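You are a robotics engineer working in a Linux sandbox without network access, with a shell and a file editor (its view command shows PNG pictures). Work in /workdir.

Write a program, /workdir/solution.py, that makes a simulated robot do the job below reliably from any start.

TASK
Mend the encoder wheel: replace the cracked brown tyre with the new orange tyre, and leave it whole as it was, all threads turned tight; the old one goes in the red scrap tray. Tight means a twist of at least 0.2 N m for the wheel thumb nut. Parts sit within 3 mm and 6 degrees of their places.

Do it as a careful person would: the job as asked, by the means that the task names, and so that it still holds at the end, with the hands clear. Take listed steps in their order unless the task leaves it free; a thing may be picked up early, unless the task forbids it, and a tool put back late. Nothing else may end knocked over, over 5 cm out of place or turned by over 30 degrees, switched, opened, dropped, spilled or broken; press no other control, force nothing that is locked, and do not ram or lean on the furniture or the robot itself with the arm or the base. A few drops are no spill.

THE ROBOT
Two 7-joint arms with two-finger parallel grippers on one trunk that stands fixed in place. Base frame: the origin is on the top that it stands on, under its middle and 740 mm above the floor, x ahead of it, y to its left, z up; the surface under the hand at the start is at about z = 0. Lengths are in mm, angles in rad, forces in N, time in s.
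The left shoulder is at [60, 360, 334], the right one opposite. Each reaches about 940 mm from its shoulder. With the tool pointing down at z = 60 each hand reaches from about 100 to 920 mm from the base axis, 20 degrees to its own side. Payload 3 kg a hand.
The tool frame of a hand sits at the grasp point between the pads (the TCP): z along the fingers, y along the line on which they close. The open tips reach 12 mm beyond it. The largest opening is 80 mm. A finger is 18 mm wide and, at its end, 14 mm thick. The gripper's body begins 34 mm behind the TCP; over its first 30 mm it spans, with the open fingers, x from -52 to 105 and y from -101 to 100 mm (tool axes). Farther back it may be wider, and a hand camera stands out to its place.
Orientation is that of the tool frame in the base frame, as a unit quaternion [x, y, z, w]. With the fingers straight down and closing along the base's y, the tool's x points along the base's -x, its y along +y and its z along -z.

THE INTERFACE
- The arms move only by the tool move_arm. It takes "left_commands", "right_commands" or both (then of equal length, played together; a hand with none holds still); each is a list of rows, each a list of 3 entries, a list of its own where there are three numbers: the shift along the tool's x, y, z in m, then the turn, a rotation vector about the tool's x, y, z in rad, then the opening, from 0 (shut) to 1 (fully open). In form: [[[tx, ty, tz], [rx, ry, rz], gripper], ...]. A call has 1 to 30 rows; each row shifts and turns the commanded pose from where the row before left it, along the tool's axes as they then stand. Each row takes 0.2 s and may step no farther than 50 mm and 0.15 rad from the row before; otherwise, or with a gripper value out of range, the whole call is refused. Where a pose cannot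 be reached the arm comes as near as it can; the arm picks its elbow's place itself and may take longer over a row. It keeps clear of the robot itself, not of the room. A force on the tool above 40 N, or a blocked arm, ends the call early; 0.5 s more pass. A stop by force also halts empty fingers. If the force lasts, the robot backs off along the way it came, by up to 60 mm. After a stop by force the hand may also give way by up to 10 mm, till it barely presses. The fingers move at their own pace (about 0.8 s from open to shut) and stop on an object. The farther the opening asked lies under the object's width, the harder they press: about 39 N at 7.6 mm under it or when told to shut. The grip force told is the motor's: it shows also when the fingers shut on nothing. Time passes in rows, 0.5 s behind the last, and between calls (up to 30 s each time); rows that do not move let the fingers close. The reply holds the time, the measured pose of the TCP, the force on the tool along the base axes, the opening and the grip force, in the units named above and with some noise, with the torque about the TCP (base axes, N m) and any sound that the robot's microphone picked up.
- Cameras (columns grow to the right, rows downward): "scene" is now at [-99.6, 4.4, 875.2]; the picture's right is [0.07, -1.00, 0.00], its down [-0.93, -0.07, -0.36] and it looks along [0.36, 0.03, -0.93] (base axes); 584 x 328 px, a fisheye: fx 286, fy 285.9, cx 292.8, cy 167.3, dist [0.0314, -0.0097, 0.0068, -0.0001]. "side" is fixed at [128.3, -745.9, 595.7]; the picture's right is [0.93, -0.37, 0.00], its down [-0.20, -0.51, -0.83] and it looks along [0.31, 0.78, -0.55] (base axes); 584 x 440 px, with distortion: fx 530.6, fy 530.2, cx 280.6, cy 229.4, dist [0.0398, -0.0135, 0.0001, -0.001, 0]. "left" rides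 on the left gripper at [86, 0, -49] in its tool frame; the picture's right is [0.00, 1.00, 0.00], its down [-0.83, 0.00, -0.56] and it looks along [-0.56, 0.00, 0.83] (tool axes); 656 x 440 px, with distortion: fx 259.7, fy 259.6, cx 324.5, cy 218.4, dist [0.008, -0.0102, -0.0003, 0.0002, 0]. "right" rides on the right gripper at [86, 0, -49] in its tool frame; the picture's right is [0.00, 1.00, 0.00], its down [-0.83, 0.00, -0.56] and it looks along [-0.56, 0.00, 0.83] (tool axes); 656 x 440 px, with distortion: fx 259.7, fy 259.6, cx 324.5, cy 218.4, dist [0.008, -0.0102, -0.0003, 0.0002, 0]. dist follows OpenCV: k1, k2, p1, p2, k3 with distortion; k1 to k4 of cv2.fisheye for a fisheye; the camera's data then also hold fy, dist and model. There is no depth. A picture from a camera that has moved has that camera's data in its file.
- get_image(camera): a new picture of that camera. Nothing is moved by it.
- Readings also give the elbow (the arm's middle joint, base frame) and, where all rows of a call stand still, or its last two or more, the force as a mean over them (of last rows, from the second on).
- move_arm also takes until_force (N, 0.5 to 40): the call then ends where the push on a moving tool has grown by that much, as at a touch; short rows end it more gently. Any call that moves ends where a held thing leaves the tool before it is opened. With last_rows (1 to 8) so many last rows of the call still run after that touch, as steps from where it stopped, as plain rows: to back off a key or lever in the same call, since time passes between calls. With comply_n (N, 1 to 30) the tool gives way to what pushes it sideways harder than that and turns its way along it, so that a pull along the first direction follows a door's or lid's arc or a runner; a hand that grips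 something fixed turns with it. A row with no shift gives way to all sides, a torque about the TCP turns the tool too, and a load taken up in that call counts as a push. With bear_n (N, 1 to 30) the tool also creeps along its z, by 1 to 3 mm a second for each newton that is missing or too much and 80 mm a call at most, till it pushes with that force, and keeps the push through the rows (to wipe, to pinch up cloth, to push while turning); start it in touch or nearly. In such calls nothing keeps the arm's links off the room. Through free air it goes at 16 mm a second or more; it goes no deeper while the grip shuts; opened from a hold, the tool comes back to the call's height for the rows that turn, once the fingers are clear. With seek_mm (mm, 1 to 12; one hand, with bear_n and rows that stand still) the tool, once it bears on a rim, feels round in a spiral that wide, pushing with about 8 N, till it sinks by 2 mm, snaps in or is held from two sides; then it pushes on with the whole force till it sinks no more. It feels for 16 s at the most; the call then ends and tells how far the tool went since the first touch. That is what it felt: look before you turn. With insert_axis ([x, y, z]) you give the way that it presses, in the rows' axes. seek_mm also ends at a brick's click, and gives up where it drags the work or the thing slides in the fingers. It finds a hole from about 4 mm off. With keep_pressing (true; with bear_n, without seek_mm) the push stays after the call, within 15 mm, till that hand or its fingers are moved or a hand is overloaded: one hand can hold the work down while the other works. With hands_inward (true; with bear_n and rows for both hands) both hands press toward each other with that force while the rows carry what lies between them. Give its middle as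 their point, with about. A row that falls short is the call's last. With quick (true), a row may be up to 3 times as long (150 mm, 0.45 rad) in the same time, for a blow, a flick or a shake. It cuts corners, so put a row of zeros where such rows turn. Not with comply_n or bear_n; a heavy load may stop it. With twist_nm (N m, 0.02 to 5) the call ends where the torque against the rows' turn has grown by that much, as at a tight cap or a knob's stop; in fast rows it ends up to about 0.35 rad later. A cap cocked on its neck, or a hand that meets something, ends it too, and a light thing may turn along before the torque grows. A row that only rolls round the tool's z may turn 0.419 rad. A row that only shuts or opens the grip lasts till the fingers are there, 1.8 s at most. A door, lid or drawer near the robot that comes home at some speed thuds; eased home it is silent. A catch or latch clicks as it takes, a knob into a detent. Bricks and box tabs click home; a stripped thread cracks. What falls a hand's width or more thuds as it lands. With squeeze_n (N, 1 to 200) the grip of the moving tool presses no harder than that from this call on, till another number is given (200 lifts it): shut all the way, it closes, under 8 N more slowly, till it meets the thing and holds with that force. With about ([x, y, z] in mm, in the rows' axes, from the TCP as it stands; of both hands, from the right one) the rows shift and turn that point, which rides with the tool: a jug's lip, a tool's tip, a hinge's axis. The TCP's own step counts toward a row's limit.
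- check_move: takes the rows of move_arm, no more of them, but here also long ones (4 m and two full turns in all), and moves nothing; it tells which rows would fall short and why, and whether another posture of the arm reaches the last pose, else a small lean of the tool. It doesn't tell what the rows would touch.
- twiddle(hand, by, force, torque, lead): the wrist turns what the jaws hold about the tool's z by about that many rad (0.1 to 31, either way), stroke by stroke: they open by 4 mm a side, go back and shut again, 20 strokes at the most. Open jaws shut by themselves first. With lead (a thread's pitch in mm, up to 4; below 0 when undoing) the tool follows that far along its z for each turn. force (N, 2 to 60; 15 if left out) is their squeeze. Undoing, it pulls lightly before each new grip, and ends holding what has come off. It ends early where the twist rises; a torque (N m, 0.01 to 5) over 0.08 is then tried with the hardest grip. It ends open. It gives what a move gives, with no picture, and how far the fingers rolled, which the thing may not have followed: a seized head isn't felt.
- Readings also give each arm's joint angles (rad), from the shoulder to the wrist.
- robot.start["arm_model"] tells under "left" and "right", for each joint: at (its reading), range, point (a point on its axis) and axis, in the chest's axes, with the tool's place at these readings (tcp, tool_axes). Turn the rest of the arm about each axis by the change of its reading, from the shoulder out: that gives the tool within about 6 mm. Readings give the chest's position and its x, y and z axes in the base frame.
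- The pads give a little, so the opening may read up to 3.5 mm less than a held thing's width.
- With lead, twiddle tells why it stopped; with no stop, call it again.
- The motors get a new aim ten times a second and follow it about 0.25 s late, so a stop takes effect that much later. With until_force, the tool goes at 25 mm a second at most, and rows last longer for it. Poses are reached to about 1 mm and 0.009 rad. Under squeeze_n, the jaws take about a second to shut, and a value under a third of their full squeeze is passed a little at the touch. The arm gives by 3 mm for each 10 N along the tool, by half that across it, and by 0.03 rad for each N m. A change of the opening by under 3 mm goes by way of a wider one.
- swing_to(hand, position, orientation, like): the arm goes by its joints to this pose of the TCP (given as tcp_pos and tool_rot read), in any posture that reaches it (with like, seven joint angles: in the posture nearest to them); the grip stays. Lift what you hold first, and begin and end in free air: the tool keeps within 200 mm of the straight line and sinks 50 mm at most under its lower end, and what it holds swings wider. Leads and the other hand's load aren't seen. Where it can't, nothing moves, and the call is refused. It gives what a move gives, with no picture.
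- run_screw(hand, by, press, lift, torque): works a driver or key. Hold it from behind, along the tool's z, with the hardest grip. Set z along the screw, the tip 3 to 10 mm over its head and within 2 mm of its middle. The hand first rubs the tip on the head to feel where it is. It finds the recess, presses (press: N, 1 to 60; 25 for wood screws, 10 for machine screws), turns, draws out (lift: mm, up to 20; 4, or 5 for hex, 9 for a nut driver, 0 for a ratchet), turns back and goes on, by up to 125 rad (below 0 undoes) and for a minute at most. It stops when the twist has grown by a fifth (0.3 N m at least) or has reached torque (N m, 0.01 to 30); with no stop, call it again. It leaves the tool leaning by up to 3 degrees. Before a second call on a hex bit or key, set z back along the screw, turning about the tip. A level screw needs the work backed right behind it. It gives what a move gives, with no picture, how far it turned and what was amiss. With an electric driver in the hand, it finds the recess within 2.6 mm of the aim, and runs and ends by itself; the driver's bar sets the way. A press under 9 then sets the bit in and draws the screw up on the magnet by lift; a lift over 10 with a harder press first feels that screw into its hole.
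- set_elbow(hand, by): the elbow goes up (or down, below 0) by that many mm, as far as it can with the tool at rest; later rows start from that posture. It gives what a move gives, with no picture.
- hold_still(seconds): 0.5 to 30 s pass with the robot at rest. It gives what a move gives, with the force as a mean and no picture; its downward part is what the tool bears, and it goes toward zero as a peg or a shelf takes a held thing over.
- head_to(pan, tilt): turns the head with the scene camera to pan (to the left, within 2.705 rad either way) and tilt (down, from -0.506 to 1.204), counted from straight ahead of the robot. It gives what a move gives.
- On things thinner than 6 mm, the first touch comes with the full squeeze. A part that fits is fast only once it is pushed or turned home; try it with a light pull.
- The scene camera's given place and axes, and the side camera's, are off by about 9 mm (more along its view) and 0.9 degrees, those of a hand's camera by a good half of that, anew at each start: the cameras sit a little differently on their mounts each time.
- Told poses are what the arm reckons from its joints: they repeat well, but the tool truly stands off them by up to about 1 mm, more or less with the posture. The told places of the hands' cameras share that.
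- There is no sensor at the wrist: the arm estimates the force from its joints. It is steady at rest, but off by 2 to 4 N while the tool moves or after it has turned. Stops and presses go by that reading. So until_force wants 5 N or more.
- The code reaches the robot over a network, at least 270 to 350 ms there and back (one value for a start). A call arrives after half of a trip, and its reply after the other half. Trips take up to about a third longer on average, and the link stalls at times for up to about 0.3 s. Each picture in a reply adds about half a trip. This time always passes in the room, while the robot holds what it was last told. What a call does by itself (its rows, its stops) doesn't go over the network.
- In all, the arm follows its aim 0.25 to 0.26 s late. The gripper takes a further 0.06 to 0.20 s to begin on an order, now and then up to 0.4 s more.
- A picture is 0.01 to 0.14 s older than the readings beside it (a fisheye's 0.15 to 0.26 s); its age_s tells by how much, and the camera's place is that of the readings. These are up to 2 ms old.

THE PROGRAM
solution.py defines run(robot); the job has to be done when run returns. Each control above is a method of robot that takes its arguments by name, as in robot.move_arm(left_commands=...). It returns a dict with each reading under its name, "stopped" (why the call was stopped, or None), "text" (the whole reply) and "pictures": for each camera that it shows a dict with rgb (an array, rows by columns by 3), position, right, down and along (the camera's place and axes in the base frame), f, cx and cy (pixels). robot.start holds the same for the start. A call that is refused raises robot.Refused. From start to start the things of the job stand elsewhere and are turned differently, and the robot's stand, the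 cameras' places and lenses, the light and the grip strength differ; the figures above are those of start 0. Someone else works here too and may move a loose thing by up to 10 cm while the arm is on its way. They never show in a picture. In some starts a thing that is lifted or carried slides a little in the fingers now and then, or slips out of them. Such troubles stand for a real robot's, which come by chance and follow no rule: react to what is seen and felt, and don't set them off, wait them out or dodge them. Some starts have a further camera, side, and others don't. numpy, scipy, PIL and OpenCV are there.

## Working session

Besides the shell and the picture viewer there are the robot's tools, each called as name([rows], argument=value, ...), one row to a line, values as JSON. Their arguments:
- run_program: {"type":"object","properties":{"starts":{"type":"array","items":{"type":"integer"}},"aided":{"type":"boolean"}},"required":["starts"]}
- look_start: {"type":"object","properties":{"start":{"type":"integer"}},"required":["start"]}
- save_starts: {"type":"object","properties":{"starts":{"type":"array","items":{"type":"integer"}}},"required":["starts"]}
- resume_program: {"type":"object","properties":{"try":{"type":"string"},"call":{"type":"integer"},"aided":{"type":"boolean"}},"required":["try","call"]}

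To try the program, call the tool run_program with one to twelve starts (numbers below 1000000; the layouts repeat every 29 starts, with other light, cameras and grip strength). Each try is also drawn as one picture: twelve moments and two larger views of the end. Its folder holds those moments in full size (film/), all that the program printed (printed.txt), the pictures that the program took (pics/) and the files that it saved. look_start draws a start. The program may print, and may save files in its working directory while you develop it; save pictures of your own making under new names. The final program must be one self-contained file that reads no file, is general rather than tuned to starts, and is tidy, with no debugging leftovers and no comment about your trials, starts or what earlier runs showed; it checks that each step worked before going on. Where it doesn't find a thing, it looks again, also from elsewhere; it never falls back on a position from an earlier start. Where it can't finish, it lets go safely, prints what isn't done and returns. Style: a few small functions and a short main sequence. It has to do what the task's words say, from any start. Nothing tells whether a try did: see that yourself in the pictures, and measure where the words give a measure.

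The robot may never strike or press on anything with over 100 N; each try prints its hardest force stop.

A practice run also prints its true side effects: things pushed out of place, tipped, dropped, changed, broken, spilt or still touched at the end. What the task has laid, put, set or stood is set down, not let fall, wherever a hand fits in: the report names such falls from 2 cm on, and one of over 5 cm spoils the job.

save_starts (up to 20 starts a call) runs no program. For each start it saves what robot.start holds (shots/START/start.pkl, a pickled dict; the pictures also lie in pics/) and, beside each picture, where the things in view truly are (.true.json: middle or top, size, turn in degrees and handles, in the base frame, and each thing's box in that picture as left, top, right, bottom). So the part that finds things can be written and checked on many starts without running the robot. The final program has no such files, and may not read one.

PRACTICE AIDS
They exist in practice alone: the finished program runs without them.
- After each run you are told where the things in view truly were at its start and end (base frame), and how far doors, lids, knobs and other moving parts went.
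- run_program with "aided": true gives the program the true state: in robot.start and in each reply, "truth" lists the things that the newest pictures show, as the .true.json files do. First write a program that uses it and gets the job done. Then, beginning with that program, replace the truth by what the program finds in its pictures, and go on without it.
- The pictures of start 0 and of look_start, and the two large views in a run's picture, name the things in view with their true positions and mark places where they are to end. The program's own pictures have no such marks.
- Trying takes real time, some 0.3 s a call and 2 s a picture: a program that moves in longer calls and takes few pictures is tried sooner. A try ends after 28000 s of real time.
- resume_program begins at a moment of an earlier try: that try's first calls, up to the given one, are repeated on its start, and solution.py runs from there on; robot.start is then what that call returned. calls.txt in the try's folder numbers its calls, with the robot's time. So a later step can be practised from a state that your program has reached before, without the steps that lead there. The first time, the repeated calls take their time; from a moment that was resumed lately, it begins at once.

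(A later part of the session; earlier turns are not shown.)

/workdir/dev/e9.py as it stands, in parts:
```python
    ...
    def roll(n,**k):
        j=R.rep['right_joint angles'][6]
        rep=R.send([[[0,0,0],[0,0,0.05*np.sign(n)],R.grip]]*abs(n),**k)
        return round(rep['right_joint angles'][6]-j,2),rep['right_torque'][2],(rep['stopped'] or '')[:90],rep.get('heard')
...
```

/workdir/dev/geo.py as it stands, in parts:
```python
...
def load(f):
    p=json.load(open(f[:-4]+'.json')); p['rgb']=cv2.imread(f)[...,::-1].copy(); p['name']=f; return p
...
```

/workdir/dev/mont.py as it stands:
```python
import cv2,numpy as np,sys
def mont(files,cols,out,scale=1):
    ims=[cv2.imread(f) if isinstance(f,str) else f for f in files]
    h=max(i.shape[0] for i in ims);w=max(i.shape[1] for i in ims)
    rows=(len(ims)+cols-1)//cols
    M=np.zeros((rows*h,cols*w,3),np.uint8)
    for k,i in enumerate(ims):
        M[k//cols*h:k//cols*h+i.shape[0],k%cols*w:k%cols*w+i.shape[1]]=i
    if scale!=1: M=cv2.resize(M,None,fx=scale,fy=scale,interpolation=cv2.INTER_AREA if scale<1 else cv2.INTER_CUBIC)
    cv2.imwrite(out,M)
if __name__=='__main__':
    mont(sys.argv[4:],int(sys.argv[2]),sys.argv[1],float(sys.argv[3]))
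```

```bash
cd /workdir; cat > dev/col.py <<'E'
import pickle,json,glob,sys
import numpy as np,cv2
sys.path.insert(0,'dev')
from mont import mont
def proj(p,X):
    q=(X-p['position'])@np.array([p['right'],p['down'],p['along']]).T
    x,y=q[...,0]/q[...,2],q[...,1]/q[...,2]; r=np.hypot(x,y); t=np.arctan(r); k=p['dist']
    s=t*(1+k[0]*t**2+k[1]*t**4+k[2]*t**6+k[3]*t**8)/r
    return np.stack([p['f']*x*s+p['cx'],p['fy']*y*s+p['cy']],-1).astype(np.float32)
ims=[]
for i in range(29):
    s=pickle.load(open(f'shots/{i}/start.pkl','rb')); p=s['pictures']['scene']
    T={t['name']:t for t in json.load(open(f'shots/{i}/pics/000_scene.true.json'))['things']}
    def ring(n,r,dz,off=(0,0,0)):
        a=np.linspace(0,6.28,24); X=np.array(T[n]['centre'])+off+np.c_[r*np.cos(a),r*np.sin(a),a*0+dz]
        c=np.median(cv2.remap(p['rgb'],proj(p,X)[None],None,cv2.INTER_LINEAR)[0],0)
        h=cv2.cvtColor((c/255).astype(np.float32)[None,None],cv2.COLOR_RGB2HSV)[0,0]
        return '%3d %.2f %.2f |'%tuple(h)
    print('%2d'%i,'mat',ring('smooth black tyre',45,-8),'or',ring('new orange tyre',22,8),'blue',ring('blue side plate',20,-3),'red',ring('red scrap tray',30,-10),'nut',ring('wheel thumb nut',8,8),'base',ring('wheel thumb nut',3,-97,(-35,35,0)))
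    x,y=np.mgrid[700:-150:-4,1100:-1100:-4]; X=np.stack([x,y,0*x],-1).astype(float)
    if i in(1,7,8,17,21,22,26,28): ims.append(cv2.remap(p['rgb'],proj(p,X),None,cv2.INTER_LINEAR)[...,::-1])
mont(ims,2,'dev/a.png',1.3)
E
python3 dev/col.py
```

```text
 0 mat 145 0.18 0.42 | or  25 0.68 0.66 | blue 215 0.59 0.54 | red   3 0.57 0.62 | nut 200 0.05 0.82 | base 206 0.15 0.29 |
 1 mat 141 0.19 0.49 | or  49 0.48 0.41 | blue 216 0.33 0.37 | red   6 0.61 0.63 | nut 214 0.57 0.49 | base 147 0.17 0.51 |
 2 mat 142 0.17 0.45 | or  40 0.52 0.51 | blue 208 0.40 0.41 | red   3 0.56 0.54 | nut 197 0.06 0.65 | base   0 0.00 0.00 |
 3 mat 163 0.17 0.47 | or  46 0.45 0.42 | blue 197 0.20 0.48 | red 358 0.54 0.59 | nut 178 0.15 0.47 | base 215 0.22 0.29 |
 4 mat 135 0.17 0.49 | or  64 0.59 0.17 | blue 223 0.37 0.37 | red   5 0.58 0.63 | nut 216 0.31 0.62 | base 144 0.16 0.40 |
 5 mat 124 0.15 0.52 | or  73 0.24 0.49 | blue 172 0.14 0.45 | red   5 0.59 0.65 | nut 149 0.12 0.49 | base 143 0.07 0.28 |
 6 mat 108 0.17 0.58 | or  91 0.16 0.61 | blue 107 0.16 0.63 | red   7 0.58 0.78 | nut  97 0.18 0.62 | base 120 0.07 0.29 |
 7 mat 105 0.16 0.42 | or  25 0.71 0.67 | blue 215 0.52 0.47 | red   5 0.64 0.62 | nut  73 0.03 0.76 | base 159 0.04 0.27 |
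 8 mat 145 0.17 0.32 | or 136 0.17 0.30 | blue 144 0.16 0.38 | red   3 0.55 0.41 | nut 137 0.15 0.38 | base 204 0.17 0.20 |
 9 mat 101 0.19 0.44 | or  80 0.17 0.49 | blue 104 0.16 0.48 | red   8 0.71 0.57 | nut  97 0.18 0.46 | base  75 0.13 0.24 |
10 mat 137 0.14 0.52 | or  56 0.22 0.47 | blue 212 0.34 0.41 | red   5 0.55 0.70 | nut 211 0.59 0.54 | base 139 0.14 0.51 |
11 mat 173 0.21 0.48 | or  31 0.42 0.43 | blue 218 0.51 0.58 | red 355 0.50 0.62 | nut 216 0.19 0.85 | base 211 0.26 0.40 |
12 mat 149 0.24 0.35 | or  30 0.73 0.41 | blue 217 0.59 0.43 | red   3 0.64 0.45 | nut 205 0.12 0.59 | base 200 0.29 0.20 |
13 mat 173 0.19 0.45 | or 146 0.16 0.48 | blue 175 0.21 0.52 | red 358 0.50 0.60 | nut 175 0.20 0.53 | base 197 0.15 0.27 |
14 mat 164 0.22 0.53 | or  61 0.23 0.46 | blue 214 0.30 0.51 | red 359 0.50 0.61 | nut 203 0.30 0.58 | base 203 0.28 0.37 |
15 mat 154 0.15 0.52 | or  45 0.38 0.46 | blue 216 0.43 0.50 | red   0 0.56 0.64 | nut 220 0.17 0.69 | base 206 0.18 0.34 |
16 mat 154 0.17 0.44 | or  23 0.68 0.67 | blue 216 0.63 0.55 | red   0 0.56 0.57 | nut 222 0.07 0.84 | base 210 0.18 0.28 |
17 mat 142 0.17 0.52 | or  24 0.72 0.59 | blue 218 0.47 0.56 | red   3 0.57 0.67 | nut 203 0.07 0.88 | base 200 0.13 0.34 |
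18 mat 114 0.15 0.58 | or  74 0.28 0.54 | blue 179 0.02 0.33 | red   7 0.60 0.76 | nut 212 0.42 0.59 | base 114 0.15 0.56 |
19 mat 118 0.16 0.42 | or  50 0.46 0.33 | blue 213 0.38 0.29 | red   6 0.65 0.56 | nut 212 0.54 0.45 | base 133 0.14 0.25 |
20 mat 144 0.16 0.44 | or  28 0.56 0.42 | blue 222 0.45 0.37 | red   3 0.60 0.57 | nut 212 0.26 0.58 | base 185 0.17 0.26 |
21 mat 142 0.21 0.46 | or 112 0.17 0.47 | blue 142 0.19 0.48 | red   6 0.59 0.53 | nut 141 0.21 0.49 | base 184 0.18 0.28 |
22 mat 164 0.18 0.51 | or  26 0.59 0.64 | blue 217 0.62 0.56 | red 359 0.52 0.60 | nut 215 0.12 0.85 | base 209 0.22 0.33 |
23 mat 173 0.26 0.51 | or   0 0.00 0.00 | blue 205 0.43 0.31 | red   0 0.50 0.53 | nut 215 0.63 0.49 | base 175 0.26 0.51 |
24 mat 132 0.15 0.50 | or  26 0.68 0.70 | blue 216 0.54 0.61 | red   5 0.57 0.62 | nut 197 0.05 0.87 | base 188 0.08 0.33 |
25 mat 159 0.22 0.45 | or  27 0.60 0.63 | blue 214 0.69 0.50 | red   2 0.51 0.56 | nut 198 0.11 0.78 | base 200 0.26 0.25 |
26 mat 142 0.15 0.45 | or  87 0.16 0.37 | blue 158 0.15 0.42 | red   1 0.53 0.54 | nut 147 0.12 0.42 | base 192 0.08 0.25 |
27 mat 103 0.15 0.44 | or 105 0.14 0.48 | blue 157 0.22 0.32 | red   7 0.59 0.52 | nut 219 0.61 0.42 | base 128 0.15 0.53 |
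28 mat 120 0.18 0.42 | or  36 0.56 0.47 | blue 221 0.26 0.33 | red   8 0.63 0.54 | nut 210 0.21 0.53 | base 138 0.13 0.28 |
```

View /workdir/dev/a.png

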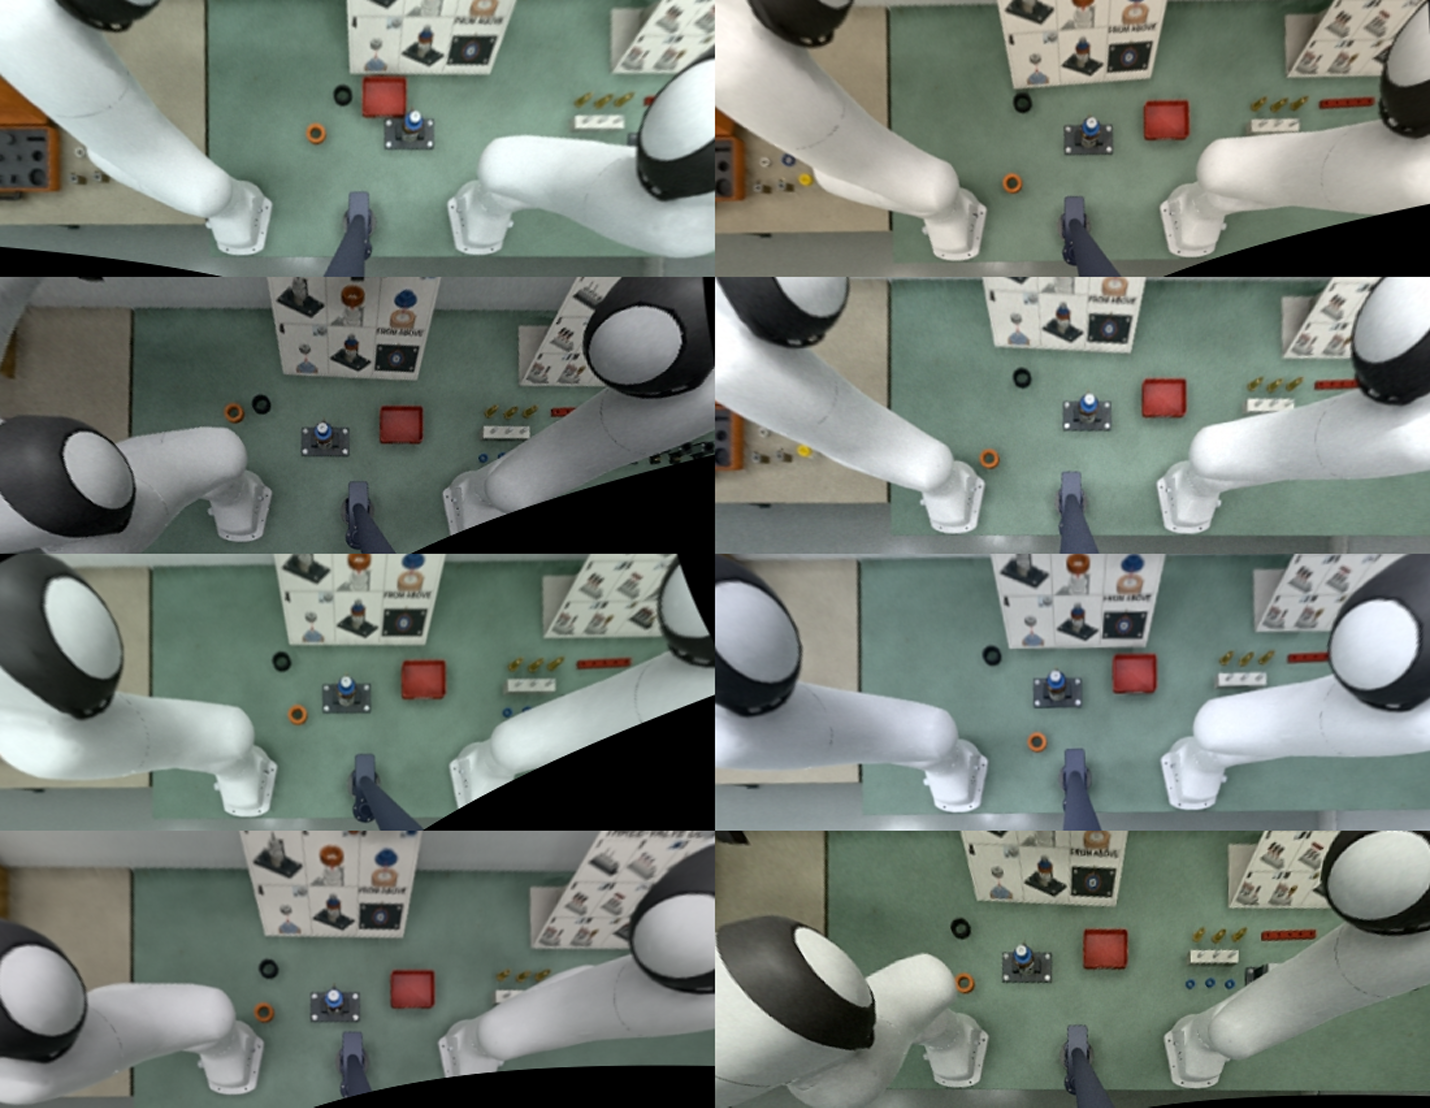

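```bash
cd /workdir; mkdir -p src; cat > src/1_vision.py <<'E'
"""Change the tyre of the encoder wheel.

The scene camera finds things roughly. A hand camera, calibrated on the four bolts of the wheel's
base, measures each part by its rims, on the bench and in the fingers. Units: mm, rad, N, N m.
"""
from collections import namedtuple
from functools import cached_property
from itertools import product

import cv2
import numpy as np
from scipy import ndimage
from scipy.optimize import least_squares
from scipy.spatial.transform import Rotation

AHEAD, LEFT, UP = np.eye(3)
FLAT = np.array([1.0, 1.0, 0.0])

# drums: (radius, bottom, top) from the part's middle; the last drum is the one to grip.
# grip: height of the TCP over that drum's middle. seat: height of the part's middle on the wheel.
# entry: height of the hub or stud that its bore goes over.
Part = namedtuple("Part", "name colour drums bore grip seat entry")
NUT = Part("thumb nut", "steel", ((8.0, -7.5, -2.5), (13.2, -2.5, 7.5)), 4.2, 3.8, 105.5, 110.0)
PLATE = Part("side plate", "blue", ((23.9, -7.0, -3.0), (14.9, -3.0, 7.0)), 4.4, 8.3, 91.0, 110.0)
OLD_TYRE = Part("old tyre", "brown", ((27.5, -8.0, 8.0),), 17.0, 5.5, 76.0, 84.0)
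NEW_TYRE = Part("new tyre", "orange", ((27.5, -8.0, 8.0),), 17.0, 5.5, 76.0, 84.0)
BOLTS = np.array([(x, y, 10.0) for x in (-32.0, 32.0) for y in (-62.0, 62.0)])
WASHER_RADIUS = 7.0
TRAY_SIZE = np.array([110.0, 130.0, 28.0])
MAT_COLOUR = np.float32([0.38, 0.47, 0.41])

Lie = namedtuple("Lie", "centre axis")
Frame = namedtuple("Frame", "origin turn")


def yawed(angle):
    return Rotation.from_euler("z", angle)


def unit(vectors):
    return vectors / (np.linalg.norm(vectors, axis=-1, keepdims=True) + 1e-9)


def apart(a, b):
    """Level distance between points."""
    return np.linalg.norm((a - b)[..., :2], axis=-1)


def grid(centre, half_x, half_y, cell):
    """Level grid of points round a centre."""
    x, y = np.mgrid[-half_x:half_x + cell / 2:cell, -half_y:half_y + cell / 2:cell]
    return centre + np.stack([x, y, 0 * x], axis=-1)


CELL = 2.0
BENCH = grid(np.array([240.0, 0.0, 0.0]), 300, 600, CELL)


# ---------------------------------------------------------------- pictures

def sample(image, pixels):
    """Values of an image at a table of pixels; zero outside it."""
    return cv2.remap(image, pixels.astype(np.float32), None, cv2.INTER_LINEAR)


def greenness(rgb):
    return 1 - (rgb[..., 0] + rgb[..., 2] + 0.04) / (2 * rgb[..., 1] + 0.04)


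class View:
    """A picture, balanced on the green mat. mount corrects the camera's told place and axes."""

    def __init__(self, picture, mount):
        self.picture = picture
        self.remount(mount)
        rgb = picture["rgb"].astype(np.float32) / 255
        soft = cv2.GaussianBlur(rgb, (0, 0), 3)
        green = greenness(soft)
        mat = soft[green > np.percentile(green, 90) - 0.04]
        self.rgb = rgb * MAT_COLOUR / np.median(mat, axis=0)

    def remount(self, mount):
        axes = np.column_stack([self.picture[key] for key in ("right", "down", "along")])
        self.origin = self.picture["position"] + axes @ mount[:3]
        self.axes = axes @ Rotation.from_rotvec(mount[3:]).as_matrix()

    def project(self, points):
        lens, k = self.picture, self.picture.get("dist", np.zeros(5))
        local = (points - self.origin) @ self.axes
        depth = np.maximum(local[..., 2], 0.4 * np.hypot(local[..., 0], local[..., 1]) + 1e-6)
        x, y = local[..., 0] / depth, local[..., 1] / depth
        r2 = x * x + y * y + 1e-12
        if lens.get("model") == "fisheye":
            t2 = np.arctan(np.sqrt(r2)) ** 2
            gain = np.sqrt(t2 / r2) * (1 + t2 * (k[0] + t2 * (k[1] + t2 * (k[2] + t2 * k[3]))))
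            u, v = x * gain, y * gain
        else:
            gain = 1 + r2 * (k[0] + r2 * (k[1] + r2 * k[4])) + 2 * (k[2] * y + k[3] * x)
            u, v = x * gain + k[3] * r2, y * gain + k[2] * r2
        return np.stack([lens["f"] * u + lens["cx"], lens.get("fy", lens["f"]) * v + lens["cy"]], -1)

    @cached_property
    def masks(self):
        soft = cv2.GaussianBlur(self.rgb, (0, 0), 0.7)
        hue, strength, value = cv2.split(cv2.cvtColor(soft, cv2.COLOR_RGB2HSV))
        green = greenness(cv2.GaussianBlur(self.rgb, (0, 0), 1.2))
        orange = (hue > 15) & (hue < 38) & (strength > 0.55) & (value > 0.42)
        masks = {
            "mat": (green > 0.075) & (hue > 85) & (hue < 180) & (value > 0.15),
            "blue": (hue > 195) & (hue < 235) & (strength > 0.42) & (value > 0.2),
            "red": ((hue < 12) | (hue > 340)) & (strength > 0.35) & (value > 0.2),
            "orange": orange,
            "brown": (hue > 12) & (hue < 65) & (strength > 0.28) & ~orange,
            "steel": (green < 0.06) & (strength < 0.22) & (value > 0.45),
        }
        return {name: mask.astype(np.float32) for name, mask in masks.items()}

    @cached_property
    def blurs(self):
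        """(half width of an edge in pixels, image): a coarse one to find rims, a fine one to fix them."""
        return [(width, cv2.GaussianBlur(self.rgb, (0, 0), 0.6 * width)) for width in (3.0, 1.0)]

    def shows(self, colour, points):
        return sample(self.masks[colour], self.project(points))

    def contrast(self, rings):
        """How strong an edge, from 0 to 1, runs along each point of these rings."""
        pixels = self.project(rings)
        along = unit(np.roll(pixels, 1, axis=1) - np.roll(pixels, -1, axis=1))
        across = along[..., ::-1] * (1, -1)
        total = 0
        for width, image in self.blurs:
            step = sample(image, pixels + width * across) - sample(image, pixels - width * across)
            step = np.sqrt(np.einsum("ijk,ijk->ij", step, step))
            total += step / (step + 0.15)
        return total / len(self.blurs)


# ---------------------------------------------------------------- finding things

def spot_filter(image, inner, outer, margin):
    """How much a ring or disc stands out from a band round it; radii in cells."""
    size = int(outer + 2 * margin) + 1
    radius = np.hypot(*np.mgrid[-size:size + 1, -size:size + 1])
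    spot = (radius >= inner) & (radius <= outer)
    band = (radius > outer + margin) & (radius <= outer + 2 * margin)
    return cv2.filter2D(image, -1, spot / spot.sum() - band / band.sum())


def likeness(view, part, points):
    """For a level grid of points: how much the colours there look like the part."""
    radius = max(drum[0] for drum in part.drums)
    return spot_filter(view.shows(part.colour, points), part.bore / CELL, radius / CELL, 8 / CELL)


def peaks(scores, points, least):
    """The points where the scores peak, best first."""
    top = (scores > least) & (scores == ndimage.maximum_filter(scores, 25))
    found = []
    for point in points[top][np.argsort(-scores[top])]:
        if all(apart(point, other) > 25 for other in found):
            found.append(point)
    return found


def find_tray(view):
    """Frame of the red tray, with y along its long side, or None."""
    points = BENCH + TRAY_SIZE[2] * UP
    red = (view.shows("red", points) > 0.5).astype(np.uint8)
    outlines = cv2.findContours(cv2.morphologyEx(red, cv2.MORPH_OPEN, np.ones((3, 3))),
                                cv2.RETR_EXTERNAL, cv2.CHAIN_APPROX_SIMPLE)[0]
    for outline in sorted(outlines, key=cv2.contourArea, reverse=True)[:3]:
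        corners = cv2.boxPoints(cv2.minAreaRect(outline))[:, ::-1] * CELL + points[0, 0, :2]
        sides = sorted(np.diff(corners[:3], axis=0), key=np.linalg.norm)
        if np.all(np.abs(np.linalg.norm(sides, axis=1) - TRAY_SIZE[:2]) < 25):
            return Frame(np.append(corners.mean(axis=0), 0), yawed(np.arctan2(-sides[1][0], sides[1][1])))
    return None


def washer_map(view, points, cell):
    """For a level grid of points: how much each looks like a bright washer on the dark base."""
    light = sample(view.rgb.min(axis=2), view.project(points))
    ground = ndimage.grey_opening(ndimage.gaussian_filter(light, 1 / cell), int(18 / cell))
    bright = np.clip((light / (ground + 0.03) - 1.3) / 0.7, 0, 1)
    return spot_filter(bright, 0, WASHER_RADIUS / cell, 2 / cell)


def find_wheel(view):
    """Rough frame of the wheel's base, from its pattern of bolts and its blue plate, or None."""
    points = BENCH + BOLTS[0, 2] * UP
    washers = ndimage.gaussian_filter(ndimage.maximum_filter(washer_map(view, points, CELL), 4), 1)
    plate = ndimage.maximum_filter(likeness(view, PLATE, BENCH + PLATE.seat * UP), 9)
    cells = np.argwhere(plate > 0.15)
    best, frame = 0.25, None
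    for yaw in np.radians(np.arange(-90, 90, 2)) if len(cells) else ():
        offsets = yawed(yaw).apply(BOLTS)[:, None, :2] / CELL
        scores = ndimage.map_coordinates(washers, (cells + offsets).T, order=1)
        scores = np.sort(scores, axis=1)[:, :3].mean(axis=1)
        if scores.max() > best:
            best, frame = scores.max(), Frame(BENCH[tuple(cells[scores.argmax()])], yawed(yaw))
    return frame


def find_bolts(view, wheel, within):
    """[(bolt in the base's frame, its pixel)] for the bolts seen within so many mm of their places."""
    found, cell = [], 0.25
    for bolt in BOLTS:
        place = wheel.origin + wheel.turn.apply(bolt)
        points = grid(place, within + 16, within + 16, cell)
        scores = washer_map(view, points, cell) * (apart(points, place) < within + 2)
        if scores.max() > 0.6:
            weights = np.maximum(scores - 0.8 * scores.max(), 0)
            found.append((bolt, view.project(np.tensordot(weights, points) / weights.sum())))
    return found


def bolt_misses(view, wheel, bolts):
    return [miss for bolt, pixel in bolts
            for miss in view.project(wheel.origin + wheel.turn.apply(bolt)) - pixel]


def fit_mount(views, wheel):
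    """(mount of a hand camera, frame of the wheel) that explain the bolts in these views, or None."""
    def unpack(x):
        for view in views:
            view.remount(x[:6])
        return Frame(np.append(x[6:8], 0), yawed(x[8]))

    def misses(x):
        frame = unpack(x)
        pixels = [miss for view, bolts in zip(views, seen) for miss in bolt_misses(view, frame, bolts)]
        return np.r_[pixels, x[:3] / 40, x[3:6] / 0.05]

    x = np.r_[np.zeros(6), wheel.origin[:2], wheel.turn.as_rotvec()[2]]
    for within in (16, 6, 2):
        seen = [find_bolts(view, unpack(x), within) for view in views]
        if sum(map(len, seen)) < 2 * len(views):
            return None
        result = least_squares(misses, x, loss="soft_l1", f_scale=0.3, x_scale="jac")
        x = result.x
    return (x[:6], unpack(x)) if np.median(np.abs(result.fun)) < 0.5 else None


def wheel_in(view, wheel):
    """Where the wheel's axis stands by this view's bolts, which cancels the error of the arm's posture."""
    bolts = find_bolts(view, wheel, 3)

    def misses(shift):
        return np.r_[bolt_misses(view, Frame(wheel.origin + shift, wheel.turn), bolts), 0.3 * shift]

    return wheel.origin + least_squares(misses, np.zeros(3), loss="soft_l1", f_scale=0.3).x


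def agreement(view, part, centres, axes):
    """For many guesses of how a part lies: (edges along its visible rims, its colour on its face)."""
    eye = view.origin - centres
    height = np.sum(eye * axes, axis=1, keepdims=True)
    toward = unit(eye - height * axes)
    reach = np.sum(eye * toward, axis=1, keepdims=True)
    angles = np.linspace(0, 2 * np.pi, 40, endpoint=False)
    cos, sin = np.cos(angles), np.sin(angles)
    spokes = cos[:, None] * toward[:, None] + sin[:, None] * np.cross(axes, toward)[:, None]

    def ring(radius, level):
        return (centres + level * axes)[:, None] + radius * spokes

    face = np.where(height > 0, part.drums[-1][2], part.drums[0][1])
    total, count = view.contrast(ring(part.bore, face)).sum(axis=1), len(angles)
    for drum, (end, facing) in product(part.drums, ((1, -1), (2, 1))):
        radius, level = drum[0], drum[end]
        seen = (facing * (height - level) > 0) | (reach * cos > radius)
        for other in set(part.drums) - {drum}:
            for cut in np.linspace(other[1] + 0.1, other[2] - 0.1, 3):
                t = (cut - level) / (height - level + 1e-6)
                passing = np.hypot((1 - t) * radius * cos + t * reach, (1 - t) * radius * sin)
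                seen &= (t < 0) | (passing > other[0])
        total = total + (view.contrast(ring(radius, level)) * seen).sum(axis=1)
        count = count + seen.sum(axis=1)
    radius, bottom, top = part.drums[-1]
    cap = ring(0.4 * part.bore + 0.6 * radius, np.where(height > 0, top, bottom))
    return total / count, view.shows(part.colour, cap).mean(axis=1)


def fit_part(views, part, guess, shifts, tilts=(), crowd=50):
    """(lie, quality) of the part, searched by evolution within the given shifts and tilts of a guess."""
    moves = np.array([np.r_[s, 0, 0, 0] for s in shifts] + [np.r_[0, 0, 0, t] for t in tilts])

    def lies(x):
        return guess.centre + x @ moves[:, :3], Rotation.from_rotvec(x @ moves[:, 3:]).apply(guess.axis)

    def rate(x):
        pairs = [agreement(view, part, *lies(x)) for view in views]
        return np.mean([edges * np.minimum(0.4 + colour, 1) for edges, colour in pairs], axis=0)

    rng = np.random.default_rng(0)
    x = rng.uniform(-1, 1, (20 * crowd, len(moves))) * rng.uniform(0.2, 1, (20 * crowd, 1))
    scores = rate(x)
    for _ in range(8 * len(moves)):
        best = np.argsort(-scores)[:crowd]
        a, b, c = x[rng.choice(best, (3, 2 * crowd))]
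        fresh = np.clip(a + rng.uniform(0.2, 0.8, (2 * crowd, 1)) * (b - c), -1, 1)
        x, scores = np.vstack([x[best], fresh]), np.r_[scores[best], rate(fresh)]
    return Lie(*lies(x[scores.argmax()])), scores.max()
E
cat > dev/t1.py <<'E'
import sys,pickle,json,time,glob
sys.path.insert(0,'dev')
exec(open('src/1_vision.py').read())
from geo import load
np.set_printoptions(suppress=True,precision=2,linewidth=200)
for i in range(29):
    s=pickle.load(open(f'shots/{i}/start.pkl','rb')); v=View(s['pictures']['scene'],np.zeros(6))
    T={t['name']:np.array(t.get('centre',0)) for t in json.load(open(f'shots/{i}/pics/000_scene.true.json'))['things']}
    w=find_wheel(v); t=find_tray(v); pts=BENCH+12*UP; l=likeness(v,NEW_TYRE,pts); pk=peaks(l,pts,0.2)
    print(i,w and ((w.origin-T['blue side plate'])[:2],round(w.turn.as_rotvec()[2],2)),t and ((t.origin-T['red scrap tray'])[:2].round(),round(t.turn.as_rotvec()[2],2)),[(p-T['new orange tyre'])[:2] for p in pk],l.max().round(2))
V=[View(load(f),np.zeros(6)) for f in sorted(glob.glob('runs/004*/pics/*_right.png'))[2:]]
t=time.time();w=find_wheel(V[0]); print(w.origin,w.turn.as_rotvec(),time.time()-t)
m,w=fit_mount(V,w); print(m[:3],m[3:]*1000,w.origin,w.turn.as_rotvec(),time.time()-t)
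for v in V:
    b=find_bolts(v,w,3)
    t=time.time();l,q=fit_part([v],NUT,Lie(w.origin+105.5*UP,UP),np.diag([5,5,3]));l2,q2=fit_part([v],PLATE,Lie(w.origin+91*UP,UP),np.diag([5,5,3]))
    print(np.array(bolt_misses(v,w,b)),wheel_in(v,w),l.centre,round(q,2),l2.centre,round(q2,2),round(time.time()-t,2))
E
python3 dev/t1.py | sed 's/array//g; s/np.float64//g'
```

```text
0 (([2., 6.]), (0.0)) (([-2., 11.]), (-0.0)) [([-1.,  5.])] 0.87
1 (([18., -6.]), (0.0)) (([15., -5.]), (-0.0)) [([16., -3.])] 0.89
2 (([-2., -6.]), (0.0)) (([-4., -2.]), (-0.0)) [([-4., -6.])] 0.86
3 (([-8., 14.]), (0.0)) (([-11.,  20.]), (-0.0)) [([-5., 10.])] 0.8
4 (([14., 10.]), (0.0)) (([ 6., 18.]), (-0.0)) [([19.,  4.])] 0.64
5 (([-4., 22.]), (0.0)) (([-9., 21.]), (-0.0)) [([-5., 24.])] 0.83
6 (([-26.,  -6.]), (0.0)) (([-28.,  -4.]), (-0.0)) [([-26.,  -8.])] 0.83
7 (([0., 4.]), (0.0)) (([-1.,  8.]), (-0.0)) [([-4.,  0.])] 0.9
8 (([-26.,   2.]), (0.0)) (([-33.,   7.]), (-0.0)) [([-27.,  -6.])] 0.82
9 (([-26.,   8.]), (0.0)) (([-33.,  10.]), (-0.0)) [([-25.,   5.])] 0.9
10 (([26.,  8.]), (0.0)) (([21.,  3.]), (-0.0)) [([22.,  4.])] 0.76
11 (([ 2., 10.]), (0.0)) (([-9., 12.]), (-0.0)) [([8., 9.])] 0.85
12 (([ 2., -4.]), (0.0)) (([ 1., -4.]), (-0.0)) [([ 3., -7.])] 0.91
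13 (([-14.,  20.]), (0.0)) (([-19.,  25.]), (0.02)) [([-15.,  16.])] 0.77
14 (([  0., -14.]), (0.0)) (([ -9., -11.]), (-0.0)) [([  2., -15.])] 0.82
15 (([  8., -10.]), (0.0)) (([  7., -10.]), (0.02)) [([  6., -11.])] 0.79
16 (([2., 4.]), (0.0)) (([-5.,  4.]), (-0.0)) [([1., 2.])] 0.88
17 (([4., 8.]), (0.0)) (([-4., 14.]), (-0.0)) [([5., 4.])] 0.83
18 (([ 22., -10.]), (0.0)) (([19., -8.]), (-0.0)) [([ 19., -13.])] 0.74
19 (([12., 12.]), (0.0)) (([10., 11.]), (-0.0)) [([ 9., 13.])] 0.89
20 (([12., -6.]), (0.0)) (([  7., -11.]), (-0.0)) [([ 7., -5.])] 0.86
21 (([-14., -14.]), (0.0)) (([-17.,  -9.]), (0.02)) [([-16., -17.])] 0.88
22 (([ 2., -2.]), (0.0)) (([0., 1.]), (-0.0)) [([ 3., -4.])] 0.8
23 (([ 22., -10.]), (0.0)) (([16., -9.]), (-0.0)) [([ 21., -11.])] 0.31
24 (([ 2., -4.]), (0.0)) (([ -2., -12.]), (-0.0)) [([1., 1.])] 0.86
25 (([0., 0.]), (-0.03)) (([-9.,  0.]), (-0.0)) [([-2.,  0.])] 0.85
26 (([-12.,  22.]), (0.0)) (([-15.,  23.]), (-0.0)) [([-12.,  22.])] 0.76
27 (([38.,  4.]), (0.0)) (([32., -6.]), (-0.02)) [([42., 13.])] 0.92
28 (([10., -8.]), (0.0)) (([  5., -12.]), (-0.0)) [([10., -8.])] 0.8
[274. -50.   0.] [0. 0. 0.] 0.10158610343933105
[ 2.38 -3.6  11.79] [ 3.93 -4.88 -5.85] [270.52 -50.29   0.  ] [ 0.  0. -0.] 1.6387324333190918
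[-0.31  0.12 -0.08  0.31 -0.31  0.09 -0.22  0.14] [270.45 -50.09  -0.22] [269.18 -49.82 107.57] 0.66 [265.53 -48.19  88.06] 0.33 0.28
[ 0.09  0.3  -0.01  0.44  0.07 -0.09 -0.24  0.19] [270.3  -50.27   0.12] [269.91 -49.98 106.03] 0.63 [265.53 -52.23  91.38] 0.26 0.28
[ 0.11  0.2   0.07  0.36  0.12 -0.15 -0.19  0.07] [270.36 -50.31   0.14] [270.06 -50.02 105.92] 0.64 [265.53 -52.21  91.29] 0.25 0.29
[ 0.29  0.07 -0.19 -0.19] [270.58 -50.2   -0.48] [270.25 -51.33 106.45] 0.57 [268.01 -55.16  92.07] 0.26 0.29
[ 0.39 -0.19  0.75  0.31  0.24  0.05] [270.71 -50.05  -0.05] [270.8  -50.33 105.86] 0.75 [271.72 -49.93  88.  ] 0.28 0.3
[ 0.35 -0.21 -0.6  -0.91 -0.07 -0.26] [270.78 -50.53  -0.13] [270.9  -49.75 106.04] 0.66 [266.72 -46.68  91.51] 0.3 0.3
[ 0.44 -0.25 -0.53 -0.79 -0.07 -0.19] [270.73 -50.49  -0.02] [270.6  -49.05 106.49] 0.6 [266.23 -47.46  91.44] 0.31 0.3
```

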